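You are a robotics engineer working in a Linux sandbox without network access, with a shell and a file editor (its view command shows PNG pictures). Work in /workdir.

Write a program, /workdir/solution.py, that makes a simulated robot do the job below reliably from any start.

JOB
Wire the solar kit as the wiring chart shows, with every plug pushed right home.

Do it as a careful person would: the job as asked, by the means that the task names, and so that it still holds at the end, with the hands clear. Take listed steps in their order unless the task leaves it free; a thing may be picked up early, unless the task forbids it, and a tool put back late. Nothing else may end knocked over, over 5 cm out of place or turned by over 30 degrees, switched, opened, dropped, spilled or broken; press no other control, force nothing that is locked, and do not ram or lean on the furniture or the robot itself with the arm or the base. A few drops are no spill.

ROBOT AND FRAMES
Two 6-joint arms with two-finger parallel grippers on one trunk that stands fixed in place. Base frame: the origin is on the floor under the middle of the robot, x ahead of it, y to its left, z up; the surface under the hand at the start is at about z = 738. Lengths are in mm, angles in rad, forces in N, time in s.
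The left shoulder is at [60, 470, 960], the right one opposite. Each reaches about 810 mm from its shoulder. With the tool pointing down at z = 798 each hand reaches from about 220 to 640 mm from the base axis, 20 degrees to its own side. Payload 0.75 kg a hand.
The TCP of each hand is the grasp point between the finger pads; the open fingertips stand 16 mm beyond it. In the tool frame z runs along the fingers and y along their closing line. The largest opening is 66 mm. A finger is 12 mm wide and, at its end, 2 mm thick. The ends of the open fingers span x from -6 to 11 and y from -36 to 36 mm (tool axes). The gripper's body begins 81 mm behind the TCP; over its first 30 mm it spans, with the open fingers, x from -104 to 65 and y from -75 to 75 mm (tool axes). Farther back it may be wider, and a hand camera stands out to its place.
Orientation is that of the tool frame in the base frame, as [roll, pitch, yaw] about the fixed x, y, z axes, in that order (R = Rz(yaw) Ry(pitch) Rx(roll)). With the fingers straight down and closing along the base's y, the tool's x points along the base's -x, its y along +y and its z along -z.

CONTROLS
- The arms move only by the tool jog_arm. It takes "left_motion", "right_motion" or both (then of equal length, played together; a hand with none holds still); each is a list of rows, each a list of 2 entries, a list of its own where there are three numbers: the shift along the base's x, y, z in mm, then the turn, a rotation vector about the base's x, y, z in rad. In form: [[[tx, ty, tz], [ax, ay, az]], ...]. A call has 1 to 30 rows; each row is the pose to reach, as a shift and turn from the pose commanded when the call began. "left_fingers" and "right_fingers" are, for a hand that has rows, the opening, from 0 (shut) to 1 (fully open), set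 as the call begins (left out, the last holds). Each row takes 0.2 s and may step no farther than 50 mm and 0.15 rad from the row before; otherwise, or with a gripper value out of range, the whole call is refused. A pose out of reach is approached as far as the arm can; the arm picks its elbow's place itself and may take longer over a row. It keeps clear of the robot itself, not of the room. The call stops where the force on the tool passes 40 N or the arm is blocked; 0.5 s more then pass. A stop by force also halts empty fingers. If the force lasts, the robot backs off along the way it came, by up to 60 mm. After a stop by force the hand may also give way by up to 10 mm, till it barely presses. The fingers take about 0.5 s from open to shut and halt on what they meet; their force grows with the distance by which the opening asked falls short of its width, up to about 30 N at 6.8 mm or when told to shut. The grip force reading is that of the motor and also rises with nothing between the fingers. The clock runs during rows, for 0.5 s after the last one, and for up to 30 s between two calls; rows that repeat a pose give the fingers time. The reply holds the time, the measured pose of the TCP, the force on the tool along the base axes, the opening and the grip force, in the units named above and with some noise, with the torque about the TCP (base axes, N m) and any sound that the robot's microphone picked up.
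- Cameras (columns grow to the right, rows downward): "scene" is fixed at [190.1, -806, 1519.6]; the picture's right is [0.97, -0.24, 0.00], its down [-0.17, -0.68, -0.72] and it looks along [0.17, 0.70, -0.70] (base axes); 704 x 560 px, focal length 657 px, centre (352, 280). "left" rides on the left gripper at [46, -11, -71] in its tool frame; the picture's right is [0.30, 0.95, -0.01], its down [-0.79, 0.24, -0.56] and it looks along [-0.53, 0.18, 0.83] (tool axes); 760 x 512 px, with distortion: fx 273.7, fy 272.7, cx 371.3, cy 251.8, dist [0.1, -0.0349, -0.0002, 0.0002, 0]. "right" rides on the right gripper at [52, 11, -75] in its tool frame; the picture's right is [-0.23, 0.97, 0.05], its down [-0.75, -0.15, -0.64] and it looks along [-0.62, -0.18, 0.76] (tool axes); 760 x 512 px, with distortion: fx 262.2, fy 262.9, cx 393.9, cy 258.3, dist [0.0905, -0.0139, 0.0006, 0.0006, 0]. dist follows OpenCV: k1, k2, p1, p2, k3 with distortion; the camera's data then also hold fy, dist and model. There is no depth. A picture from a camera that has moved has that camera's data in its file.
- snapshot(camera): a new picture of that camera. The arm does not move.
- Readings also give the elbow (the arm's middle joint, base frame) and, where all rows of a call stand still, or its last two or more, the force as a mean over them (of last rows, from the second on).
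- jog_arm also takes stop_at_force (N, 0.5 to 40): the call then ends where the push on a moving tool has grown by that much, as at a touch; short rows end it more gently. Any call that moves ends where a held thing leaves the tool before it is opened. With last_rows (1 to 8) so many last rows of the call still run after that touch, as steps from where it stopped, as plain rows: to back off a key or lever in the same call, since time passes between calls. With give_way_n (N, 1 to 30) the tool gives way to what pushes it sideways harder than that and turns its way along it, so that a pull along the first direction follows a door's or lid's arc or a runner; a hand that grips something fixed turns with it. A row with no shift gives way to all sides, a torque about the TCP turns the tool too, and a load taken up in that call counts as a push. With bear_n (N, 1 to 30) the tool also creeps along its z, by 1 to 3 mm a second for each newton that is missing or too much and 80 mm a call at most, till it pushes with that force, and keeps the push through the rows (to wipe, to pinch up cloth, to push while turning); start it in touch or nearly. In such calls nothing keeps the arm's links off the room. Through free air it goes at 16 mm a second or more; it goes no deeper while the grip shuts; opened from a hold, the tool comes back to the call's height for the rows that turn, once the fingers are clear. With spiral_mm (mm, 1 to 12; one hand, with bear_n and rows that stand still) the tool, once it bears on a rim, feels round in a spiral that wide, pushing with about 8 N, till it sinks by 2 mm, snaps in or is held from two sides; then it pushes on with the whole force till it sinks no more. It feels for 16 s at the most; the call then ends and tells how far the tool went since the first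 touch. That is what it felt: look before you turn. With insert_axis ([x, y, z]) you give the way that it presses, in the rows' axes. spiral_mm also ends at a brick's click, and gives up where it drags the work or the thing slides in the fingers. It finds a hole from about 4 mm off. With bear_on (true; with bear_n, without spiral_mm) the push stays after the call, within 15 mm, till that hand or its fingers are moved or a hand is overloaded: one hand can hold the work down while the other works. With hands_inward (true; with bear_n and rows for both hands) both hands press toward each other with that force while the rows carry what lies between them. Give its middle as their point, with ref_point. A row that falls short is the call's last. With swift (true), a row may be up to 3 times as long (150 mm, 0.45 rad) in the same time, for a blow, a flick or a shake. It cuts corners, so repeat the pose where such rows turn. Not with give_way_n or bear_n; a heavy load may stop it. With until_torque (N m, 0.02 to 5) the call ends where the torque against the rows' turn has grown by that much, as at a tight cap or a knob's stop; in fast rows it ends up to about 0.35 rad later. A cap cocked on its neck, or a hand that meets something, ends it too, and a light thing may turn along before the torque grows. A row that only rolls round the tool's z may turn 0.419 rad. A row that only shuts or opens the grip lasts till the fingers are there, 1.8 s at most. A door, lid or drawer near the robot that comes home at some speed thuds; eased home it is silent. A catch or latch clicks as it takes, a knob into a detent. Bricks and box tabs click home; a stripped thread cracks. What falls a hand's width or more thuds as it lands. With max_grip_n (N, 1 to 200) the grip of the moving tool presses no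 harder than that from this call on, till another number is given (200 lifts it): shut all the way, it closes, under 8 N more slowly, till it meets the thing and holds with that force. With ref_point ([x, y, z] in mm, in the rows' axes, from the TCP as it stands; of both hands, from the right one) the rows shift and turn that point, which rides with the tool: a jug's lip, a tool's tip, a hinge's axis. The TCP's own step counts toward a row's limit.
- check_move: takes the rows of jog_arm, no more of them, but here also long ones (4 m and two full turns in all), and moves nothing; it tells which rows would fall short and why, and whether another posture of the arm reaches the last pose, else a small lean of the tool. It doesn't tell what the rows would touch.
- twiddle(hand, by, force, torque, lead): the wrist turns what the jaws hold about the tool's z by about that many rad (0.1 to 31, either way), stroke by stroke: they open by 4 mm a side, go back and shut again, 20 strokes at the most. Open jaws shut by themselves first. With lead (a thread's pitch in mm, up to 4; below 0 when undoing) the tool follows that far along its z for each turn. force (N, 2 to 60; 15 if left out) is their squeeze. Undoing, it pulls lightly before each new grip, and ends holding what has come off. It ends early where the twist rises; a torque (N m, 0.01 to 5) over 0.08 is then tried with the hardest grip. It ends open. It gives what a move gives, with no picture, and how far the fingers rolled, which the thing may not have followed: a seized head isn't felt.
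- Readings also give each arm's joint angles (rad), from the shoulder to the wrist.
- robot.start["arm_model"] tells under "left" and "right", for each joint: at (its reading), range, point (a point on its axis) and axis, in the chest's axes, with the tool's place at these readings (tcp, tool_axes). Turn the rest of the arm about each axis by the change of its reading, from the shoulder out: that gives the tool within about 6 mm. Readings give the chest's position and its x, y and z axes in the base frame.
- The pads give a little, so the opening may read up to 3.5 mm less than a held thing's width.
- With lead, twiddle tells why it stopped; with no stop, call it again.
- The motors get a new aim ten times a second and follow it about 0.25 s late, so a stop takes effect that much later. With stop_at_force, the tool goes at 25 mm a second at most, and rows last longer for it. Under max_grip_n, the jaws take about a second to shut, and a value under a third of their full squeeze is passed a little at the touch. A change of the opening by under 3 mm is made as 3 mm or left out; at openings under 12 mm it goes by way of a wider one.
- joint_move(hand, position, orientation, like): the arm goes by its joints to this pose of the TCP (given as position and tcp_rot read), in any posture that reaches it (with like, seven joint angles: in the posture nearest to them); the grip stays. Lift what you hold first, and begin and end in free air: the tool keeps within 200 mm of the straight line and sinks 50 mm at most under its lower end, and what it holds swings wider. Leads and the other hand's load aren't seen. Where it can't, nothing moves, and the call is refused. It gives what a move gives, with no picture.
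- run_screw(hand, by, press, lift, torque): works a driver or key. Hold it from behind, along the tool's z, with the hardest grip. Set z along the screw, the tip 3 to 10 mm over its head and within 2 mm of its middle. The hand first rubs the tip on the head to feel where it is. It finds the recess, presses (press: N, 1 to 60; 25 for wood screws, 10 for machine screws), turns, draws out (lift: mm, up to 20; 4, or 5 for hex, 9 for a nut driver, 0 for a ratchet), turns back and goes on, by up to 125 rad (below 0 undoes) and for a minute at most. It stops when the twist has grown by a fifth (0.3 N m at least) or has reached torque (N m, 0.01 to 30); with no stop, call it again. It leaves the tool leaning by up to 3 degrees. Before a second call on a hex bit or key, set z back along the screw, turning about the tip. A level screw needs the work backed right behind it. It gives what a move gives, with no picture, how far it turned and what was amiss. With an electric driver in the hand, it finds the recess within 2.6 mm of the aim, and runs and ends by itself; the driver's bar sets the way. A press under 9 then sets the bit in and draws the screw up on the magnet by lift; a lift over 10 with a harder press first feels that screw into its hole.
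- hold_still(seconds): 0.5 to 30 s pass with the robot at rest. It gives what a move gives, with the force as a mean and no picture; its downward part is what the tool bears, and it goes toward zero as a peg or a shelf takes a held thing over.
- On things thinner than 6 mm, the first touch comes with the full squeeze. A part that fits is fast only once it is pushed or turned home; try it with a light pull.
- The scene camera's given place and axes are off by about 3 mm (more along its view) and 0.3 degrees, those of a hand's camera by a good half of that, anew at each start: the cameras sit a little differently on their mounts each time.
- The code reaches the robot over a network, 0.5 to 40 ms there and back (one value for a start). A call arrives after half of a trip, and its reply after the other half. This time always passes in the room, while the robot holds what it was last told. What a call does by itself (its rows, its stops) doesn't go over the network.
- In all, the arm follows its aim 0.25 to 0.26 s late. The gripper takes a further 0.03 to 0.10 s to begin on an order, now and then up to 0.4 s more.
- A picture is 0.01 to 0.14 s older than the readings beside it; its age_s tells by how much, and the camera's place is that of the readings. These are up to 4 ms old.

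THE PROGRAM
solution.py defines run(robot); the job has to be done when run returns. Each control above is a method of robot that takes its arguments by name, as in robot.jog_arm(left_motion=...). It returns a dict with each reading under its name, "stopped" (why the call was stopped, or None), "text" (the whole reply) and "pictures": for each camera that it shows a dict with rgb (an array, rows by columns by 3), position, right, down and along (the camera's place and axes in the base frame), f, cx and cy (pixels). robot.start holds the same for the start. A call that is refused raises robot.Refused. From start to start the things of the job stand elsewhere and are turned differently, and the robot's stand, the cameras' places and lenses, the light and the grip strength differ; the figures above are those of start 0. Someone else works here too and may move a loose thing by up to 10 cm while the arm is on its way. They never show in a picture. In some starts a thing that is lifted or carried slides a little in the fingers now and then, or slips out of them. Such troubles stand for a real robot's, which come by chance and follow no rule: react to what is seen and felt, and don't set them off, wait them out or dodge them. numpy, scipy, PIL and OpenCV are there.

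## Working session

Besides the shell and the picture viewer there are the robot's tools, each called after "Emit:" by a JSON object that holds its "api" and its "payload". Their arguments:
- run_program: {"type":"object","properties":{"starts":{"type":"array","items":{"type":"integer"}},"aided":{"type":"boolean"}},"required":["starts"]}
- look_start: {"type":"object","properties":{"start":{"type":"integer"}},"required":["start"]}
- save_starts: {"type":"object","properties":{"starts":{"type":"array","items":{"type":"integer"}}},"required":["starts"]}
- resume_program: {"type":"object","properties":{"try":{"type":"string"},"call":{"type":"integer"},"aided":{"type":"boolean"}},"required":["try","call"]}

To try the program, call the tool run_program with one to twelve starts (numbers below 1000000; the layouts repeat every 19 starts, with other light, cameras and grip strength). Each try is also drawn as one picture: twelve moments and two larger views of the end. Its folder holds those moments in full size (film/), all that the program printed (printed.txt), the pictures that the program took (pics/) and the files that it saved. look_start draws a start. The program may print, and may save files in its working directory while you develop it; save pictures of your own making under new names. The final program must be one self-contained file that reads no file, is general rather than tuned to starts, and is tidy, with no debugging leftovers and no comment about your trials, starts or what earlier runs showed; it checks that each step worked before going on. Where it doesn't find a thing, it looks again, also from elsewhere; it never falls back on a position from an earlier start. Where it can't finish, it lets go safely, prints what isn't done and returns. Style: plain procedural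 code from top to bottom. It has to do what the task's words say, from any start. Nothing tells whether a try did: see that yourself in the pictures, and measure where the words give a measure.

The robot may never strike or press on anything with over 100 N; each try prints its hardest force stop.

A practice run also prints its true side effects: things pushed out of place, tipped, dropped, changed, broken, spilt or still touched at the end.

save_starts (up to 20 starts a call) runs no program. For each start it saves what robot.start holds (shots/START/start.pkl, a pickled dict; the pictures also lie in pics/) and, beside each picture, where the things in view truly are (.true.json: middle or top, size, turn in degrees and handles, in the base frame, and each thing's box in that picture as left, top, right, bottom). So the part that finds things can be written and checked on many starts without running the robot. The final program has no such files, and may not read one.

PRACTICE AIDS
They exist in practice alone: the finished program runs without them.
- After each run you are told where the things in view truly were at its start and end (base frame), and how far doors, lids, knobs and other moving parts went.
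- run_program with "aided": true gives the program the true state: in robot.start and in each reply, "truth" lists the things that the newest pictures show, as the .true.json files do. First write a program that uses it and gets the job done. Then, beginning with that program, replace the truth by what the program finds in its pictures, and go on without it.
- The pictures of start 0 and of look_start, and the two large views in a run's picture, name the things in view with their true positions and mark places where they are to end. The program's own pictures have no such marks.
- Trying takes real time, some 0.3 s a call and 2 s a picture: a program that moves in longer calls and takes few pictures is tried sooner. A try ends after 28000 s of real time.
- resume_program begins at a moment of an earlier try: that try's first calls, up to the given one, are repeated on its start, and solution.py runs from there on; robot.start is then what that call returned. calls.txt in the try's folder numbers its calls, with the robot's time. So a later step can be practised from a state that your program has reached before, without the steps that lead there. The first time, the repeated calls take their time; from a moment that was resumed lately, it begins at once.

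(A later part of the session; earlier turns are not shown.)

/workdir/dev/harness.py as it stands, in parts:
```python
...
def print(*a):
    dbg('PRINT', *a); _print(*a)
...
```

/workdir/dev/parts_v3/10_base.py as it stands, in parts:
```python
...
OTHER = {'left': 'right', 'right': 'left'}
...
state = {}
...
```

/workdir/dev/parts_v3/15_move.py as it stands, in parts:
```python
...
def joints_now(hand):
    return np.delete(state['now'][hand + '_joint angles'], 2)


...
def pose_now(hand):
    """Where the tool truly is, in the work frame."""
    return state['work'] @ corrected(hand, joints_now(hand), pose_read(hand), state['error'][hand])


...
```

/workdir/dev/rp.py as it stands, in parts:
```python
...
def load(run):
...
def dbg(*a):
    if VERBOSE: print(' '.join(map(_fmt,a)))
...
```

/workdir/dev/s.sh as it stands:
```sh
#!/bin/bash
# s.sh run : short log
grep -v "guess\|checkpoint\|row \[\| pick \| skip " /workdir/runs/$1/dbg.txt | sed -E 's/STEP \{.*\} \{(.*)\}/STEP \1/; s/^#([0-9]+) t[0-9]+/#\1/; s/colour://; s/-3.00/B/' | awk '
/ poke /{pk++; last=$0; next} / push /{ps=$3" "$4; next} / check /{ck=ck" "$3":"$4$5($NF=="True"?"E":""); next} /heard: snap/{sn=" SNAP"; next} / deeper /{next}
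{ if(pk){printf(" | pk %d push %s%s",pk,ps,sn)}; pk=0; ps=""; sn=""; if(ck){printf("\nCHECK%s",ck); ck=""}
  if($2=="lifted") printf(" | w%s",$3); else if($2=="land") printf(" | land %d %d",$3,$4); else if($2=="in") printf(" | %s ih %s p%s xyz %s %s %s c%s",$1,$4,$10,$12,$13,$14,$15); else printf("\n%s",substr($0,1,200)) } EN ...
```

Emit:
{"api": "run_program", "payload": {"starts": [133,134,135,137,142,143,144,145,146,147]}}

```text
start 133: the program ran to its end; ended at 627 s after 439 calls; force stops 0; side effects: none; picture: runs/028_start133/film.png
truly, at the start (base frame, mm): yellow lead middle [305.0, -41.0, 740.0]; yellow plug middle [366.0, 77.0, 744.0], turned -40.0 degrees; yellow plug middle [409.0, 4.0, 744.0], turned -39.0 degrees; white lead middle [351.0, -279.0, 741.0]; white plug middle [476.0, -261.0, 744.0], turned -105.0 degrees; white plug middle [451.0, -357.0, 744.0], turned -105.0 degrees; blue lead middle [276.0, 271.0, 740.0]; blue plug middle [394.0, 278.0, 744.0], turned -96.0 degrees; blue plug middle [385.0, 234.0, 744.0], turned -87.0 degrees; red lead middle [297.0, -223.0, 742.0]; red plug middle [391.0, -168.0, 744.0], turned -73.0 degrees; red plug middle [414.0, -198.0, 744.0], turned -61.0 degrees
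truly, at the end (base frame, mm): yellow lead middle [359.0, 147.0, 753.0]; yellow plug middle [436.0, 320.0, 778.0], turned -84.0 degrees; yellow plug middle [466.0, -13.0, 778.0], turned -85.0 degrees; white lead middle [351.0, 29.0, 756.0]; white plug middle [470.0, -64.0, 778.0], turned 96.0 degrees; white plug middle [451.0, 161.0, 778.0], turned 96.0 degrees; blue lead middle [377.0, -245.0, 753.0]; blue plug middle [475.0, -113.0, 779.0], turned -85.0 degrees; blue plug middle [494.0, -338.0, 778.0], turned -83.0 degrees; red lead middle [407.0, -323.0, 758.0]; red plug middle [509.0, -496.0, 778.0], turned -87.0 degrees; red plug middle [479.0, -163.0, 778.0], turned 97.0 degrees
All eight plugs are home.

start 134: the program ran to its end; ended at 721 s after 498 calls; force stops 0; side effects: none; picture: runs/028_start134/film.png
truly, at the start (base frame, mm): yellow lead middle [270.0, 100.0, 744.0]; yellow plug middle [392.0, 124.0, 748.0], turned -111.0 degrees; yellow plug middle [370.0, 14.0, 748.0], turned -93.0 degrees; white lead middle [417.0, -269.0, 744.0]; white plug middle [537.0, -279.0, 748.0], turned -118.0 degrees; white plug middle [502.0, -384.0, 748.0], turned -103.0 degrees; blue lead middle [254.0, 414.0, 744.0]; blue plug middle [373.0, 411.0, 748.0], turned -130.0 degrees; blue plug middle [351.0, 331.0, 748.0], turned -119.0 degrees; red lead middle [287.0, -162.0, 744.0]; red plug middle [359.0, -73.0, 748.0], turned -33.0 degrees; red plug middle [405.0, -158.0, 748.0], turned -70.0 degrees
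truly, at the end (base frame, mm): yellow lead middle [431.0, 258.0, 756.0]; yellow plug middle [513.0, 427.0, 782.0], turned -87.0 degrees; yellow plug middle [529.0, 93.0, 782.0], turned -88.0 degrees; white lead middle [487.0, 159.0, 777.0]; white plug middle [521.0, 268.0, 782.0], turned -88.0 degrees; white plug middle [531.0, 43.0, 783.0], turned 93.0 degrees; blue lead middle [428.0, -133.0, 755.0]; blue plug middle [532.0, -7.0, 781.0], turned -88.0 degrees; red lead middle [454.0, -227.0, 755.0]; red plug middle [535.0, -57.0, 782.0], turned -87.0 degrees; red plug middle [550.0, -391.0, 782.0], turned -89.0 degrees
Trying again: the hand is held back
Trying again: the hand is held back
All eight plugs are home.

start 135: the program ran to its end; ended at 811 s after 570 calls; force stops 0; side effects: none; picture: runs/028_start135/film.png
truly, at the start (base frame, mm): yellow lead middle [387.0, -58.0, 749.0]; yellow plug middle [487.0, -3.0, 752.0], turned -99.0 degrees; yellow plug middle [489.0, -37.0, 752.0], turned -35.0 degrees; white lead middle [312.0, -380.0, 749.0]; white plug middle [422.0, -441.0, 752.0], turned -168.0 degrees; white plug middle [323.0, -508.0, 752.0], turned -160.0 degrees; blue lead middle [425.0, 255.0, 749.0]; blue plug middle [554.0, 184.0, 752.0], turned -139.0 degrees; blue plug middle [452.0, 166.0, 752.0], turned -111.0 degrees; red lead middle [292.0, -258.0, 750.0]; red plug middle [404.0, -221.0, 752.0], turned -105.0 degrees; red plug middle [394.0, -296.0, 753.0], turned -85.0 degrees
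truly, at the end (base frame, mm): yellow lead middle [500.0, 93.0, 773.0]; yellow plug middle [621.0, 219.0, 787.0], turned -102.0 degrees; yellow plug middle [546.0, -106.0, 786.0], turned -106.0 degrees; white lead middle [451.0, -28.0, 765.0]; white plug middle [586.0, 63.0, 786.0], turned -103.0 degrees; white plug middle [535.0, -156.0, 787.0], turned -103.0 degrees; blue lead middle [420.0, -297.0, 804.0]; blue plug middle [523.0, -205.0, 786.0], turned 78.0 degrees; blue plug middle [471.0, -423.0, 786.0], turned 77.0 degrees; red lead middle [386.0, -399.0, 759.0]; red plug middle [512.0, -254.0, 787.0], turned -102.0 degrees; red plug middle [435.0, -578.0, 786.0], turned -107.0 degrees
Trying again: stopped in row 12 (left hand): the arm was blocked; the commanded pose is now the measured one
All eight plugs are home.

start 137: the program ran to its end; ended at 556 s after 390 calls; force stops 0; side effects: none; picture: runs/028_start137/film.png
truly, at the start (base frame, mm): yellow lead middle [308.0, 4.0, 741.0]; yellow plug middle [364.0, 59.0, 743.0], turned -98.0 degrees; yellow plug middle [448.0, 17.0, 743.0], turned -57.0 degrees; white lead middle [314.0, -376.0, 740.0]; white plug middle [382.0, -330.0, 743.0], turned -109.0 degrees; white plug middle [468.0, -403.0, 743.0], turned -106.0 degrees; blue lead middle [305.0, 228.0, 740.0]; blue plug middle [428.0, 266.0, 743.0], turned -86.0 degrees; blue plug middle [402.0, 192.0, 743.0], turned -92.0 degrees; red lead middle [363.0, -68.0, 740.0]; red plug middle [484.0, -88.0, 743.0], turned -160.0 degrees; red plug middle [418.0, -202.0, 743.0], turned -148.0 degrees
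truly, at the end (base frame, mm): yellow lead middle [409.0, 201.0, 753.0]; yellow plug middle [492.0, 370.0, 777.0], turned -85.0 degrees; yellow plug middle [513.0, 37.0, 777.0], turned -88.0 degrees; white lead middle [398.0, 85.0, 752.0]; white plug middle [502.0, 211.0, 777.0], turned -86.0 degrees; white plug middle [515.0, -14.0, 778.0], turned -87.0 degrees; blue lead middle [417.0, -185.0, 754.0]; blue plug middle [534.0, -288.0, 778.0], turned 93.0 degrees; blue plug middle [518.0, -64.0, 777.0], turned 94.0 degrees; red lead middle [442.0, -292.0, 751.0]; red plug middle [522.0, -113.0, 778.0], turned -87.0 degrees; red plug middle [544.0, -447.0, 777.0], turned -88.0 degrees
All eight plugs are home.

start 142: the program ran to its end; ended at 755 s after 524 calls; force stops 0; side effects: none; picture: runs/028_start142/film.png
truly, at the start (base frame, mm): yellow lead middle [295.0, 14.0, 742.0]; yellow plug middle [357.0, 137.0, 745.0], turned -37.0 degrees; yellow plug middle [418.0, 40.0, 745.0], turned -73.0 degrees; white lead middle [411.0, -323.0, 741.0]; white plug middle [502.0, -300.0, 745.0], turned -88.0 degrees; white plug middle [542.0, -366.0, 745.0], turned -100.0 degrees; blue lead middle [298.0, 322.0, 741.0]; blue plug middle [384.0, 388.0, 745.0], turned -105.0 degrees; blue plug middle [399.0, 349.0, 745.0], turned -39.0 degrees; red lead middle [301.0, -29.0, 741.0]; red plug middle [427.0, -37.0, 745.0], turned -116.0 degrees; red plug middle [383.0, -126.0, 745.0], turned -116.0 degrees
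truly, at the end (base frame, mm): yellow lead middle [375.0, 236.0, 761.0]; yellow plug middle [480.0, 93.0, 779.0], turned 97.0 degrees; yellow plug middle [429.0, 424.0, 778.0], turned -81.0 degrees; white lead middle [363.0, 132.0, 755.0]; white plug middle [488.0, 44.0, 779.0], turned 97.0 degrees; white plug middle [453.0, 266.0, 779.0], turned 99.0 degrees; blue lead middle [399.0, -124.0, 758.0]; blue plug middle [529.0, -229.0, 779.0], turned 131.0 degrees; blue plug middle [496.0, -7.0, 779.0], turned 101.0 degrees; red lead middle [439.0, -235.0, 752.0]; red plug middle [502.0, -55.0, 779.0], turned -81.0 degrees; red plug middle [553.0, -386.0, 779.0], turned -84.0 degrees
Trying again: no yellow plug to take
All eight plugs are home.

start 143: the program ran to its end; ended at 630 s after 431 calls; force stops 0; side effects: none; picture: runs/028_start143/film.png
truly, at the start (base frame, mm): yellow lead middle [295.0, 91.0, 736.0]; yellow plug middle [371.0, 142.0, 739.0], turned -106.0 degrees; yellow plug middle [431.0, 87.0, 739.0], turned -64.0 degrees; white lead middle [420.0, -298.0, 737.0]; white plug middle [548.0, -288.0, 739.0], turned -106.0 degrees; white plug middle [516.0, -381.0, 739.0], turned -109.0 degrees; blue lead middle [321.0, 311.0, 736.0]; blue plug middle [402.0, 464.0, 739.0], turned -19.0 degrees; blue plug middle [417.0, 297.0, 739.0], turned -52.0 degrees; red lead middle [398.0, -133.0, 736.0]; red plug middle [525.0, -119.0, 739.0], turned -107.0 degrees; red plug middle [491.0, -208.0, 740.0], turned -95.0 degrees
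truly, at the end (base frame, mm): yellow lead middle [383.0, 261.0, 747.0]; yellow plug middle [436.0, 444.0, 773.0], turned -77.0 degrees; yellow plug middle [509.0, 117.0, 773.0], turned -78.0 degrees; white lead middle [391.0, 151.0, 746.0]; white plug middle [471.0, 288.0, 772.0], turned -77.0 degrees; white plug middle [519.0, 68.0, 774.0], turned -77.0 degrees; blue lead middle [447.0, -111.0, 747.0]; blue plug middle [531.0, 20.0, 774.0], turned -77.0 degrees; blue plug middle [580.0, -200.0, 773.0], turned -78.0 degrees; red lead middle [491.0, -211.0, 749.0]; red plug middle [615.0, -355.0, 773.0], turned 100.0 degrees; red plug middle [542.0, -29.0, 774.0], turned 103.0 degrees
Trying again: the hand is held back
All eight plugs are home.

start 144: the program ran to its end; ended at 780 s after 542 calls; force stops 0; side effects: none; picture: runs/028_start144/film.png
truly, at the start (base frame, mm): yellow lead middle [365.0, 39.0, 735.0]; yellow plug middle [477.0, 120.0, 738.0], turned -53.0 degrees; yellow plug middle [423.0, 62.0, 738.0], turned -3.0 degrees; white lead middle [332.0, -293.0, 735.0]; white plug middle [437.0, -204.0, 738.0], turned -115.0 degrees; white plug middle [452.0, -395.0, 738.0], turned -82.0 degrees; blue lead middle [445.0, 434.0, 735.0]; blue plug middle [533.0, 420.0, 738.0], turned -163.0 degrees; blue plug middle [503.0, 281.0, 738.0], turned -167.0 degrees; red lead middle [287.0, -206.0, 735.0]; red plug middle [419.0, -85.0, 738.0], turned -49.0 degrees; red plug middle [366.0, -253.0, 738.0], turned -69.0 degrees
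truly, at the end (base frame, mm): yellow lead middle [449.0, 212.0, 746.0]; yellow plug middle [548.0, 368.0, 773.0], turned -93.0 degrees; yellow plug middle [529.0, 34.0, 771.0], turned -93.0 degrees; white lead middle [419.0, 105.0, 752.0]; white plug middle [527.0, -16.0, 772.0], turned 86.0 degrees; white plug middle [538.0, 209.0, 772.0], turned 87.0 degrees; blue lead middle [446.0, -146.0, 760.0]; blue plug middle [524.0, -66.0, 772.0], turned 87.0 degrees; blue plug middle [513.0, -290.0, 772.0], turned -94.0 degrees; red lead middle [425.0, -281.0, 745.0]; red plug middle [504.0, -450.0, 772.0], turned -95.0 degrees
Trying again: no white plug to take
Trying again: no white plug to take
All eight plugs are home.

start 145: the program ran to its end; ended at 614 s after 421 calls; force stops 0; side effects: none; picture: runs/028_start145/film.png
truly, at the start (base frame, mm): yellow lead middle [304.0, 116.0, 751.0]; yellow plug middle [375.0, 203.0, 754.0], turned -42.0 degrees; yellow plug middle [449.0, 103.0, 754.0], turned -91.0 degrees; white lead middle [314.0, -311.0, 754.0]; white plug middle [440.0, -266.0, 755.0], turned -97.0 degrees; white plug middle [419.0, -415.0, 754.0], turned -108.0 degrees; blue lead middle [343.0, 318.0, 751.0]; blue plug middle [422.0, 371.0, 754.0], turned -83.0 degrees; blue plug middle [465.0, 350.0, 754.0], turned -63.0 degrees; red lead middle [326.0, -210.0, 753.0]; red plug middle [376.0, -161.0, 754.0], turned -69.0 degrees; red plug middle [480.0, -182.0, 754.0], turned -111.0 degrees
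truly, at the end (base frame, mm): yellow lead middle [374.0, 236.0, 762.0]; yellow plug middle [463.0, 403.0, 788.0], turned -89.0 degrees; yellow plug middle [468.0, 69.0, 788.0], turned -90.0 degrees; white lead middle [355.0, 128.0, 764.0]; white plug middle [465.0, 243.0, 789.0], turned -89.0 degrees; white plug middle [468.0, 18.0, 788.0], turned -89.0 degrees; blue lead middle [360.0, -147.0, 765.0]; blue plug middle [472.0, -257.0, 789.0], turned 91.0 degrees; blue plug middle [469.0, -32.0, 789.0], turned 91.0 degrees; red lead middle [384.0, -237.0, 768.0]; red plug middle [473.0, -416.0, 789.0], turned -90.0 degrees; red plug middle [469.0, -82.0, 789.0], turned 91.0 degrees
Trying again: the hand is held back
All eight plugs are home.

start 146: the program ran to its end; ended at 743 s after 512 calls; force stops 0; side effects: none; picture: runs/028_start146/film.png
truly, at the start (base frame, mm): yellow lead middle [290.0, -51.0, 734.0]; yellow plug middle [323.0, 112.0, 737.0], turned -12.0 degrees; yellow plug middle [366.0, -17.0, 737.0], turned -23.0 degrees; white lead middle [300.0, -390.0, 736.0]; white plug middle [408.0, -306.0, 739.0], turned -69.0 degrees; white plug middle [398.0, -433.0, 737.0], turned -103.0 degrees; blue lead middle [254.0, 78.0, 734.0]; blue plug middle [359.0, 94.0, 738.0], turned -73.0 degrees; blue plug middle [371.0, 19.0, 737.0], turned -102.0 degrees; red lead middle [323.0, -253.0, 734.0]; red plug middle [388.0, -152.0, 737.0], turned -66.0 degrees; red plug middle [459.0, -241.0, 737.0], turned -85.0 degrees
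truly, at the end (base frame, mm): yellow lead middle [358.0, 114.0, 747.0]; yellow plug middle [443.0, 289.0, 771.0], turned -87.0 degrees; yellow plug middle [459.0, -45.0, 771.0], turned -87.0 degrees; white lead middle [349.0, 4.0, 749.0]; white plug middle [452.0, 130.0, 771.0], turned -135.0 degrees; white plug middle [462.0, -95.0, 772.0], turned -87.0 degrees; blue lead middle [374.0, -222.0, 756.0]; blue plug middle [465.0, -145.0, 772.0], turned -88.0 degrees; blue plug middle [476.0, -370.0, 771.0], turned 93.0 degrees; red lead middle [390.0, -353.0, 756.0]; red plug middle [467.0, -195.0, 772.0], turned -87.0 degrees; red plug middle [483.0, -529.0, 771.0], turned 90.0 degrees
Trying again: the plug is not there
All eight plugs are home.

start 147: the program ran to its end; ended at 551 s after 383 calls; force stops 0; side effects: none; picture: runs/028_start147/film.png
truly, at the start (base frame, mm): yellow lead middle [321.0, 111.0, 734.0]; yellow plug middle [398.0, 131.0, 738.0], turned -140.0 degrees; yellow plug middle [449.0, -2.0, 738.0], turned -131.0 degrees; white lead middle [406.0, -469.0, 734.0]; white plug middle [518.0, -440.0, 738.0], turned -94.0 degrees; white plug middle [509.0, -478.0, 738.0], turned -54.0 degrees; blue lead middle [294.0, 190.0, 735.0]; blue plug middle [348.0, 337.0, 738.0], turned -19.0 degrees; blue plug middle [344.0, 238.0, 738.0], turned -7.0 degrees; red lead middle [257.0, -176.0, 734.0]; red plug middle [337.0, -53.0, 738.0], turned -19.0 degrees; red plug middle [346.0, -164.0, 738.0], turned -38.0 degrees
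truly, at the end (base frame, mm): yellow lead middle [419.0, 172.0, 745.0]; yellow plug middle [504.0, 341.0, 772.0], turned -88.0 degrees; yellow plug middle [514.0, 6.0, 772.0], turned -89.0 degrees; white lead middle [402.0, 72.0, 747.0]; white plug middle [508.0, 181.0, 772.0], turned -89.0 degrees; white plug middle [516.0, -44.0, 772.0], turned -88.0 degrees; blue lead middle [409.0, -216.0, 746.0]; blue plug middle [517.0, -94.0, 772.0], turned -87.0 degrees; blue plug middle [524.0, -319.0, 772.0], turned -88.0 degrees; red lead middle [435.0, -316.0, 744.0]; red plug middle [518.0, -144.0, 771.0], turned -88.0 degrees; red plug middle [528.0, -478.0, 772.0], turned -90.0 degrees
All eight plugs are home.
```

```bash
cd /workdir && python3 dev/st.py '028_*'; dev/s.sh 028_start135 | cut -c1-260; dev/s.sh 028_start134 | cut -c1-260
```

```text
028_start133  y^+ y> y+ w>^ w> w^+ w+ r^+ r+ b>^ b^[ih#385 0.56 9°]+ b+ OK
028_start134  y^+ y+ w>^ w^+ w+ r^+ r+ b>^ b[#324 the hand is held back] b[#360 the hand is held back] b[TOW#391][w7] b> b^+ b+ OK
028_start135  y^+ y> y+ w>^ w^+ w+ r^+ r+ b>[#312 the arm was blocked] b>^ b[w17] b[w17] b[w17] b[w17] b[w16] b[w17] b^+ b[w17] b[w18] b+ OK
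028_start137  y^+ y+ w>^ w^+ w+ r^+ r+ b>^ b^+ b+ OK
028_start142 [#83 no yellow plug to take][TOW#117][w4] y^+ y+ w>^ w> w^+ w[TOW#290][w3] w+ r^+ r+ b>[TOW#411][thud#415][w3] b> b^+ b+ OK
028_start143  y^+ y[ih#110 0.61 9°]+ w>^ w[#160 the hand is held back] w^+ w+ r^+ r+4 b>[w6] b^+ b+ OK
028_start144  y^+ y+ w>^[#184 no white plug to take] w>^[#249 no white plug to take] w^+ w+ r^+ r+ b>^ b^[ih#460 0.71 -8°] b^+ b+ OK
028_start145  y^+ y+ w>^ w^+ w+ r^+ r+ b>^ b[#321 the hand is held back] b^+ b+ OK
028_start146  y[thud#73]^+ y y+ w>[w6] w>[#179 the plug is not there] w>^ w> w[TOW#245][w7] w> w>[thud#287]^ w^[ih#325 0.51 9°]+ w[ih#353 0.42 1°]+[28] r^+ r+ b^+ b+ OK
028_start147  y^+ y+ w>^ w^+ w+ r^[ih#241 0.67 -9°]+ r+ b>^ b^+ b+ OK
pokes [ 0  0 74  5  1] push {9: 27, 13: 44, 17: 7, 20: 1, 26: 1}

#65 STEP yellow plug:(-95 162 5°) grip:[left 45 B 0] | w13.20 | land -180 100 | #81 ih [0.70 p1.1 xyz -0.7 -0.2 0.6] c0.99 | pk 2 push 13 [7.7 SNAP
#99 STEP yellow plug:(-174 153 -60°) grip:[right 0 B 0] spot:(-160 100 0°) | w13.20
#116 STEP yellow plug:(-159 96 -46°) grip:[right 45 B 0.40] | w13.20 | #126 ih [0.80 p-0.3 xyz 1.0 -0.0 -0.3] c0.98 | pk 2 push 20 [9.4 SNAP
#146 STEP white plug:(-61 -278 -65°) grip:[right 45 B 0] spot:(-180 -20 -23°) | w13.20 | land -140 -260
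#169 STEP white plug:(-180 -21 -16°) grip:[left 45 B -0.40] | w13.20 | land -180 60 | #185 ih [0.54 p-1.0 xyz -0.4 0.5 0.4] c0.90 | pk 2 push 13 [9.1 SNAP
#203 STEP white plug:(-132 36 -60°) grip:[right 35 B 0] | w13.20 | #213 ih [0.63 p-2.2 xyz 0.3 -0.2 -0.6] c1.00 | pk 2 push 17 [10.2 SNAP
#233 STEP red plug:(-124 -142 8°) grip:[right 45 B 0] | w18.10 | land -120 -220 | #250 ih [0.63 p-2.7 xyz 0.3 0.5 -0.2] c1.00 | pk 2 push 13 [7.5 SNAP
#268 STEP red plug:(-112 -250 43°) grip:[right 45 B -0.40] | w18.10 | #278 ih [0.74 p1.1 xyz -0.1 0.5 0.5] c1.00 | pk 2 push 17 [8.3 SNAP
#304 STEP blue plug:(-74 361 -34°) grip:[left 45 B 0] spot:(-120 80 -23°) | w13.20
#312 TEXT [stopped in row 12 (left hand): the arm was blocked; the commanded pose is now the measured one]
#312 PRINT Trying again: stopped in row 12 (left hand): the arm was blocked; the commanded pose is now the measured one
CHECK 0:0.91[-1.2 2:0.92[0.0 1:0.71[0.1 3:0.80[1.0 7:0.69[-1.9 5:0.85[0.0 6:0.30[-3.5E 4:0.25[2.5E
#340 STEP blue plug:(-185 236 -48°) grip:[right 30 B 2.74] spot:(-160 -20 0°) | w13.20 | land -240 160
#364 STEP blue plug:(-155 -26 -12°) grip:[right 45 B 0] | w17.20
#381 STEP blue plug:(-104 -23 4°) grip:[right 45 B 0] | w17.00
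#398 STEP blue plug:(-169 -64 -16°) grip:[right 45 B 0] | w17.00
#415 STEP blue plug:(-105 -62 8°) grip:[right 45 B 0] | w17.00
#432 STEP blue plug:(-165 -102 -13°) grip:[right 40 B 0] | w16.40
#449 STEP blue plug:(-123 -68 16°) grip:[right 45 B 0] | w17.20
#466 STEP blue plug:(-238 205 55°) grip:[right 45 B 0] | w13.20 | land -200 -40 | #483 ih [0.64 p0.2 xyz 0.0 -0.1 0.4] c0.97 | pk 2 push 13 [7.8 SNAP
#502 STEP blue plug:(-164 -160 -70°) grip:[right 45 B 0] | w17.30
#519 STEP blue plug:(-164 -84 5°) grip:[right 40 B 0] | w17.50
#536 STEP blue plug:(-148 -47 18°) grip:[right 45 B 0] | w13.20 | #546 ih [0.75 p-3.8 xyz -1.2 0.2 1.6] c0.95 | pk 2 push 13 [8.6 SNAP
CHECK 0:0.88[-1.1 2:0.91[-0.0 1:0.73[0.3 3:0.81[0.1 7:0.74[-1.5 5:0.87[-0.8 6:0.76[-1.5 4:0.89[-0.8
#570 PRINT All eight plugs are home.

#65 STEP yellow plug:(-150 113 -24°) grip:[left 45 B 0] | w13.20 | land -120 180 | #81 ih [0.80 p-1.6 xyz -0.6 -0.0 0.3] c0.99 | pk 2 push 17 [8.2 SNAP
#100 STEP yellow plug:(-130 214 -23°) grip:[left 45 B 0] | w13.00 | #110 ih [0.81 p0.1 xyz -2.0 -0.3 1.3] c0.98 | pk 2 push 17 [9.6 SNAP
#135 STEP white plug:(-24 -298 -30°) grip:[right 45 B 0] spot:(-160 -20 0°) | w13.00 | land -140 -280
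#159 STEP white plug:(-160 -20 2°) grip:[left 45 B 0] | w13.00 | land -160 40 | #175 ih [0.61 p2.2 xyz -0.8 0.1 0.4] c1.00 | pk 2 push 17 [9.2 SNAP
#194 STEP white plug:(-157 82 149°) grip:[left 20 B 0.40] | w13.20 | #204 ih [0.67 p-0.6 xyz 1.5 -0.0 0.1] c0.96 | pk 2 push 23 [9.6 SNAP
#226 STEP red plug:(-150 -170 17°) grip:[right 45 B 0] | w17.90 | land -120 -100 | #243 ih [0.63 p0.0 xyz 1.1 0.4 0.7] c1.00 | pk 2 push 17 [9.3 SNAP
#262 STEP red plug:(-121 -115 80°) grip:[right 45 B 0] | w17.90 | #272 ih [0.69 p1.3 xyz 0.1 0.3 0.8] c1.00 | pk 3 push 17 [9.2 SNAP
#294 STEP blue plug:(-183 321 -32°) grip:[left 50 B -0.40] spot:(-160 40 0°) | w13.20 | land -200 240
#317 STEP blue plug:(-164 44 -15°) grip:[right 45 B 0.40] | w13.20
#324 PRINT Trying again: the hand is held back
CHECK 0:0.93[-1.4 2:0.90[0.7 1:0.73[1.3 3:0.78[1.9 7:0.72[-0.8 5:0.85[0.6 6:0.24[5.0E 4:0.25[5.0E
#352 STEP blue plug:(-184 117 25°) grip:[right 45 B 0] | w13.20
#360 PRINT Trying again: the hand is held back
CHECK 0:0.94[-1.5 2:0.89[0.6 1:0.75[1.3 3:0.81[1.5 7:0.75[-0.4 5:0.87[0.2 6:0.27[5.0E 4:0.25[5.0E
#388 STEP blue plug:(-185 115 27°) grip:[right 45 B 0]
#391 TOW {blue plug:(-256 92 -165°) others:[(-198 225 38°)] grip:[left 0 -55.00 0] spot:(-180 60 0°)} | w6.70
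#408 STEP blue plug:(-262 56 -174°) grip:[right 10 B -0.40] spot:(-160 -80 0°) | w13.20
#425 STEP blue plug:(-164 -79 -6°) grip:[right 45 B 0] | w13.00 | land -180 -20 | #442 ih [0.60 p7.5 xyz -1.1 0.6 2.7] c1.00 | pk 2 push 17 [9.7 SNAP
#461 STEP blue plug:(-190 27 62°) grip:[right 50 B 0] | w13.00 | #471 ih [0.67 p1.6 xyz -0.2 0.8 0.7] c1.00 | pk 3 push 13 [8.2 SNAP
CHECK 0:0.93[-1.7 2:0.89[-0.1 1:0.75[1.1 3:0.75[1.2 7:0.74[0.9 5:0.86[-0.2 6:0.78[0.2 4:0.82[-2.2
#498 PRINT All eight plugs are home.
```

View /workdir/runs/028_start146/film.png

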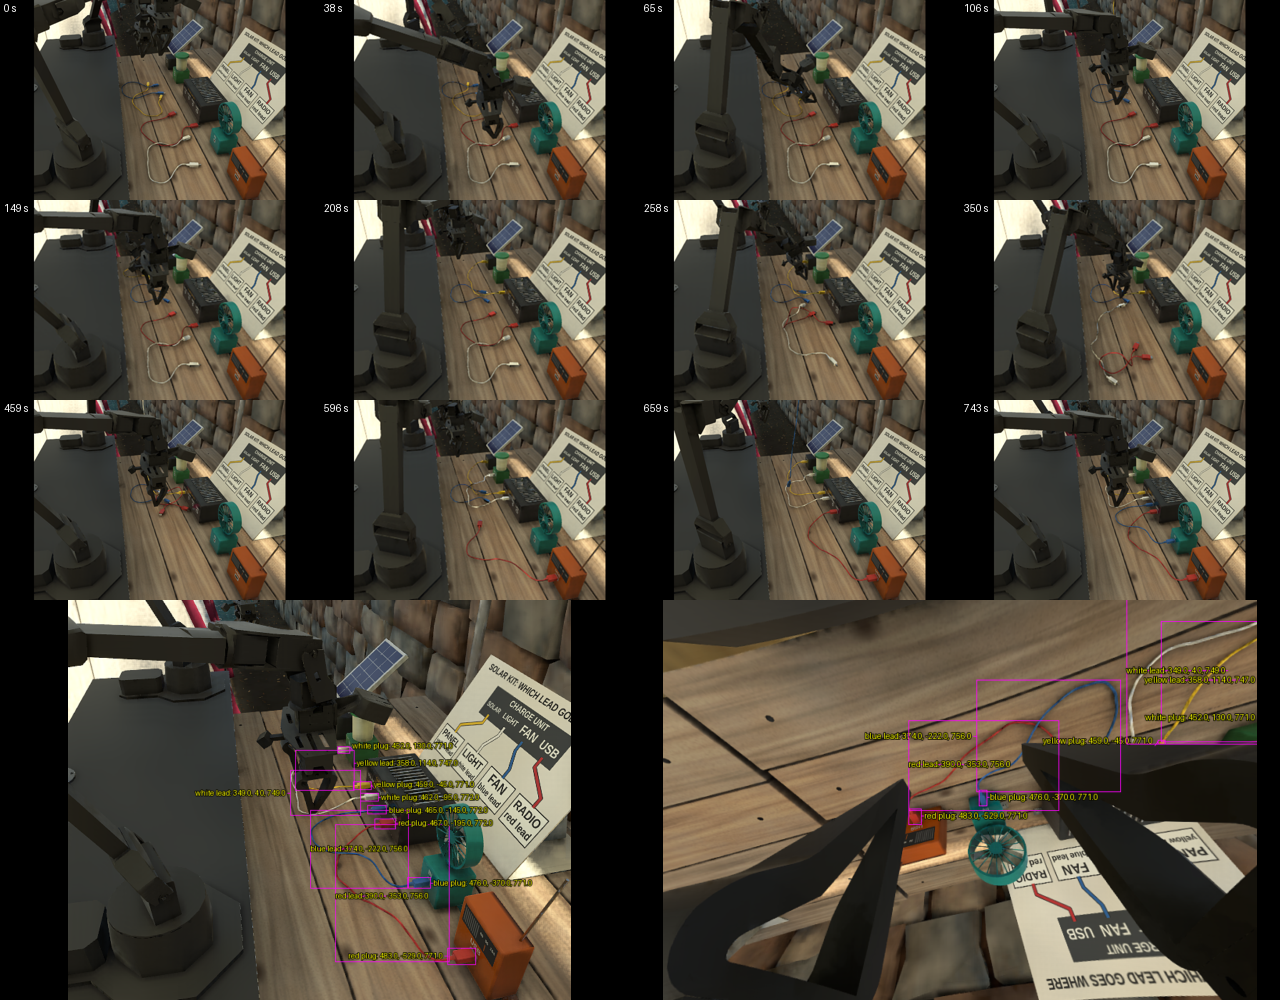

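```bash
cd /workdir && cat dev/top.py | head -40; cat dev/sc.py; cat dev/c.py; python3 dev/c.py 028_start134 316 330 | cut -c1-220
```

```text
# top.py run "[calls]" [scale]: top-down mosaics of the scans that end at these calls
exec(open('/workdir/dev/rp.py').read())
V,T,log=load(sys.argv[1]); state['plugged']=set()
steps=[int(l.split()[0][1:]) for l in open(f'/workdir/runs/{sys.argv[1]}/dbg.txt') if ' STEP ' in l]
idx=eval(sys.argv[2]); k=float(sys.argv[3]) if len(sys.argv)>3 else 1.4
x=np.arange(30,-310,-k); y=np.arange(490,-490,-k); grid=np.dstack(np.broadcast_arrays(x[:,None],y,4.0)); ims=[]
for c in idx:
    views=[v for v in V if v['call']<=c and v['pose'][2,3]>200][-3:]
    W=np.array([(in_sight(v,grid)+1e-6)/length(grid-v['pose'][:3,3])**2 for v in views])
    im=np.ascontiguousarray(np.take_along_axis(np.array([sample(v,grid) for v in views]),W.argmax(0)[None,...,None],0)[0])
    cv2.putText(im,f"#{c}",(3,im.shape[0]-4),0,.5,(0,255,0),1); ims.append(im)
sheet(ims,min(len(ims),2 if k>1.2 else 1),'/workdir/v/a.jpg')
# sc.py run "[calls]" scale : show the pictures of these calls
exec(open('/workdir/dev/rp.py').read())
V,T,log=load(sys.argv[1]+'*' if '_' not in sys.argv[1] else sys.argv[1])
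idx=eval(sys.argv[2]); sc=float(sys.argv[3]) if len(sys.argv)>3 else .5
ims=[]
for v in V:
    if v['call'] in idx:
        im=cv2.resize(v['rgb'][::-1,::-1],None,fx=sc,fy=sc,interpolation=cv2.INTER_AREA)
        im=np.ascontiguousarray(im[int(170*sc):])
        cv2.putText(im,f"{v['hand']} #{v['call']} t{v['time']:.0f}",(3,14),0,.5,(0,255,0),1); ims.append(im)
if os.path.exists('/workdir/v/a.jpg'): os.remove('/workdir/v/a.jpg')
sheet(ims,min(len(ims),int(2/sc+.01)),'/workdir/v/a.jpg')
# c.py run a b : calls a..b
exec(open('/workdir/dev/rp.py').read())
d=f'/workdir/runs/{sys.argv[1]}'; log=pickle.load(open(d+'/log.pkl','rb')); state.update(pickle.load(open(d+'/state.pkl','rb')))
for i in range(int(sys.argv[2]),int(sys.argv[3])+1):
    n,a,r=log[i]
    if n=='snapshot': continue
    if isinstance(r,str): print(i,n,r); continue
    h=a.get('hand') or ('left' if 'left_motion' in a else 'right'); state['now']=r; P=pose_now(h)
    print(i,n[:5],h,len(a.get(h+'_motion',[])),'xyz',P[:3,3].round(),'z-axis',P[:3,2].round(2),'q',joints_now(h),'F',(state['work'][:3,:3]@r[h+'_force']).round(),'w',r[h+'_width'],'goal '+str(np.delete(a['like'],2)) if 'like' in a and r['stopped'] else '')
318 joint right 0 xyz [-205.   38.   77.] z-axis [ 0.7   0.1  -0.71] q [ 1.3   0.83  1.29 -1.01  0.89  1.63] F [-1. -4.  1.] w 65.7 
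320 jog_a right 4 xyz [-169.   42.   34.] z-axis [ 0.7   0.08 -0.71] q [ 1.24  0.98  1.14 -1.02  0.87  1.62] F [-2. -3.  1.] w 35.7 
321 jog_a right 3 xyz [-171.   43.   18.] z-axis [ 0.71  0.08 -0.7 ] q [ 1.25  1.02  1.13 -1.05  0.86  1.66] F [-2. -4.  3.] w 35.7 
322 jog_a right 2 xyz [-172.   43.   18.] z-axis [ 0.71  0.08 -0.7 ] q [ 1.25  1.02  1.13 -1.05  0.86  1.66] F [-2. -3.  0.] w 12.0 
323 jog_a right 4 xyz [-202.   41.   73.] z-axis [ 0.7   0.08 -0.71] q [ 1.3   0.86  1.25 -1.    0.92  1.64] F [ 1.  4. -2.] w 12.0 
324 jog_a right 12 xyz [-163.  178.  278.] z-axis [ 0.44  0.81 -0.38] q [ 1.14  0.79  0.9  -0.07  0.3  -0.04] F [-0. -0. -2.] w 12.0 
325 jog_a right 9 xyz [-214.  107.   84.] z-axis [ 0.66  0.29 -0.7 ] q [ 1.32  0.92  1.09 -0.94  0.78  1.35] F [1. 0. 0.] w 12.0 
326 jog_a right 4 xyz [-191.  114.   18.] z-axis [ 0.65  0.27 -0.71] q [ 1.29  1.12  0.91 -0.94  0.76  1.33] F [-2. -5.  1.] w 12.0 
327 jog_a right 2 xyz [-190.  115.   18.] z-axis [ 0.65  0.28 -0.71] q [ 1.28  1.12  0.91 -0.94  0.75  1.32] F [-2. -3.  0.] w 25.8 
328 jog_a right 4 xyz [-218.  105.   73.] z-axis [ 0.65  0.27 -0.71] q [ 1.32  0.94  1.09 -0.94  0.78  1.35] F [ 1.  5. -1.] w 25.8 
329 joint right 0 xyz [-232.   80.  127.] z-axis [ 0.11  0.21 -0.97] q [ 1.16  0.91  0.77 -0.06  1.25 -0.05] F [-0.  1. -1.] w 25.8 
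330 jog_a right 2 xyz [-233.   81.  130.] z-axis [ 0.11  0.21 -0.97] q [ 1.16  0.91  0.76 -0.05  1.25 -0.05] F [-1. -1. -1.] w 65.9 
```

```bash
cd /workdir && ls runs/028_start135/pics | sed -n '1,400p' | grep png | tr '\n' ' ' | cut -c1-3000
```

```text
000_left.png 000_right.png 000_scene.png 002_left.png 004_right.png 007_left.png 009_left.png 011_left.png 013_left.png 016_left.png 018_left.png 021_left.png 023_right.png 025_right.png 027_right.png 030_right.png 032_right.png 034_right.png 037_right.png 040_left.png 042_left.png 044_left.png 047_left.png 049_left.png 051_left.png 054_left.png 056_right.png 058_right.png 061_right.png 064_right.png 066_right.png 068_right.png 071_right.png 074_left.png 076_left.png 077_right.png 080_left.png 090_scene.png 095_left.png 097_left.png 115_left.png 117_left.png 118_right.png 121_right.png 135_right.png 137_right.png 138_left.png 140_right.png 147_right.png 149_right.png 169_right.png 171_right.png 172_left.png 174_right.png 183_scene.png 194_right.png 196_right.png 197_left.png 199_left.png 208_scene.png 212_left.png 214_left.png 230_left.png 233_left.png 234_right.png 236_right.png 242_right.png 244_right.png 263_right.png 265_right.png 266_left.png 268_right.png 277_scene.png 281_right.png 284_right.png 300_right.png 302_right.png 303_left.png 305_right.png 312_right.png 314_right.png 332_right.png 334_right.png 335_left.png 337_right.png 339_right.png 341_left.png 345_left.png 360_left.png 362_left.png 365_right.png 367_right.png 370_right.png 372_right.png 373_left.png 375_right.png 377_right.png 380_left.png 383_right.png 391_scene.png 401_right.png 403_right.png 404_left.png 406_right.png 419_right.png 421_right.png 422_left.png 424_right.png 437_right.png 439_right.png 440_left.png 442_right.png 454_right.png 457_right.png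 458_left.png 460_right.png 472_right.png 474_right.png 475_left.png 477_right.png 490_right.png 492_right.png 493_left.png 495_right.png 508_right.png 510_right.png 511_left.png 513_right.png 521_scene.png 525_right.png 528_right.png 544_right.png 546_right.png 547_left.png 550_right.png 562_right.png 564_right.png 565_left.png 567_right.png 580_right.png 582_right.png 583_left.png 585_right.png 591_right.png 593_right.png 610_left.png 612_left.png 615_right.png 617_right.png 
```

```bash
cd /workdir && cat > dev/t38.py <<'E'
exec(open('/workdir/dev/rp.py').read())
import glob,re
for d in sorted(glob.glob('/workdir/runs/'+sys.argv[1])):
    log=pickle.load(open(d+'/log.pkl','rb')); state.update(pickle.load(open(d+'/state.pkl','rb')))
    for l in open(d+'/dbg.txt'):
        if 'PRINT' in l and ('held back' in l or 'blocked' in l):
            i=int(l.split()[0][1:]); n,a,r=log[i]; state['now']=r
            h=a.get('hand') or ('left' if 'left_motion' in a else 'right')
            print(d[-12:],i,h,pose_now(h)[:3,3],pose_now(OTHER[h])[:3,3],joints_now(h), r[h+'_force'])
            p0=log[i-1][2][h+'_position']; print('  asked',np.array(a[h+'_motion'][-1][0]),'got',np.array(r[h+'_position'])-p0)
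            print('  ',[x for x in r['text'].split('\n') if not x.startswith(('left_','right_','chest'))])
E
python3 dev/t38.py '028_*'
```

```text
028_start134 324 right [-162.85  177.97  278.44] [-213.93  365.36  269.73] [ 1.14  0.79  0.9  -0.07  0.3  -0.04] [-0.3, -0.3, -1.8]
  asked [ 28.78 131.94 216.6 ] got [ 26.9 137.9 195. ]
   ['time: 476.3', "right joints allow a turn about the tool's z of: [3.142, -2.967]"]
028_start134 360 right [-182.63  195.24  279.56] [-215.99  368.93  265.32] [ 1.17  0.82  0.84 -0.08  0.32 -0.03] [-0.9, -0.2, -1.8]
  asked [ 32.06  85.98 216.83] got [ 28.   93.9 199. ]
   ['time: 523.8', "right joints allow a turn about the tool's z of: [3.142, -2.967]"]
028_start135 312 left [-80.41 360.2  167.32] [-215.78 -258.88  265.42] [ 0.57  0.38  1.79 -0.52  0.16  0.49] [1.9, -2.3, -6.0]
  asked [ -9.81 -60.24 226.3 ] got [ 25.7 -27.8  97.6]
   ['time: 448.0', "left joints allow a turn about the tool's z of: [3.665, -2.618]", 'stops so far: 1', 'stopped in row 12 (left hand): the arm was blocked; the commanded pose is now the measured one']
028_start143 160 left [-145.86 -195.74  279.84] [-213.07 -374.65  268.09] [1.02 0.83 0.83 0.08 0.27 0.02] [-1.6, -1.1, -1.6]
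  asked [  84.33 -149.77  241.03] got [  81.3 -159.5  219.6]
   ['time: 232.1', "left joints allow a turn about the tool's z of: [3.142, -2.967]"]
028_start145 321 right [-132.58  236.18  279.28] [-213.56  385.73  270.57] [ 1.18  0.87  0.7   0.02  0.37 -0.01] [-0.2, -0.1, -1.1]
  asked [ 11.76 138.15 228.59] got [  8.9 148.9 208.9]
   ['time: 471.1', "right joints allow a turn about the tool's z of: [2.967, -2.967]"]
```

```bash
cd /workdir && grep -n "pick\|lifted" runs/028_start135/dbg.txt | tail -24; python3 dev/sc.py 028_start135 "list(range(365,369))+list(range(382,385))+list(range(399,402))+list(range(503,506))" 0.9
```

```text
182:#307 t440 pick (-74 360 -35°) -3.00 13.50 13.50
183:#311 t445 lifted 13.20 [0.9 1.0 2.0]
211:#343 t491 pick (-186 238 -49°) -3.00 17.86 17.86
212:#347 t496 lifted 13.20 [0.2 -0.8 0.8]
227:#366 t527 pick (-151 -27 -11°) -3.00 13.50 13.50
228:#370 t533 lifted 17.20 [0.0 0.4 1.3]
242:#383 t550 pick (-99 -21 7°) -3.00 13.50 13.50
243:#387 t556 lifted 17.00 [-0.2 0.8 1.2]
257:#400 t573 pick (-164 -66 -14°) -3.00 13.50 13.50
258:#404 t579 lifted 17.00 [0.1 0.9 2.0]
272:#417 t596 pick (-102 -61 9°) -3.00 13.50 13.50
273:#421 t601 lifted 17.00 [1.4 1.6 2.1]
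287:#434 t619 pick (-161 -102 -12°) -3.00 13.50 13.50
288:#438 t624 lifted 16.40 [1.4 0.2 1.0]
302:#451 t642 pick (-120 -67 18°) -3.00 13.50 13.50
303:#455 t648 lifted 17.20 [1.6 -2.0 1.2]
317:#468 t668 pick (-237 207 52°) -3.00 13.50 13.50
318:#472 t674 lifted 13.20 [0.5 -0.3 1.6]
340:#504 t720 pick (-163 -165 -67°) -3.00 13.50 13.50
341:#508 t726 lifted 17.30 [-0.5 0.9 1.3]
355:#521 t744 pick (-159 -84 4°) -3.00 13.50 13.50
356:#525 t750 lifted 17.50 [1.0 -0.7 1.3]
369:#538 t767 pick (-147 -46 16°) -3.00 13.50 13.50
370:#542 t773 lifted 13.20 [1.1 -0.4 1.5]
```

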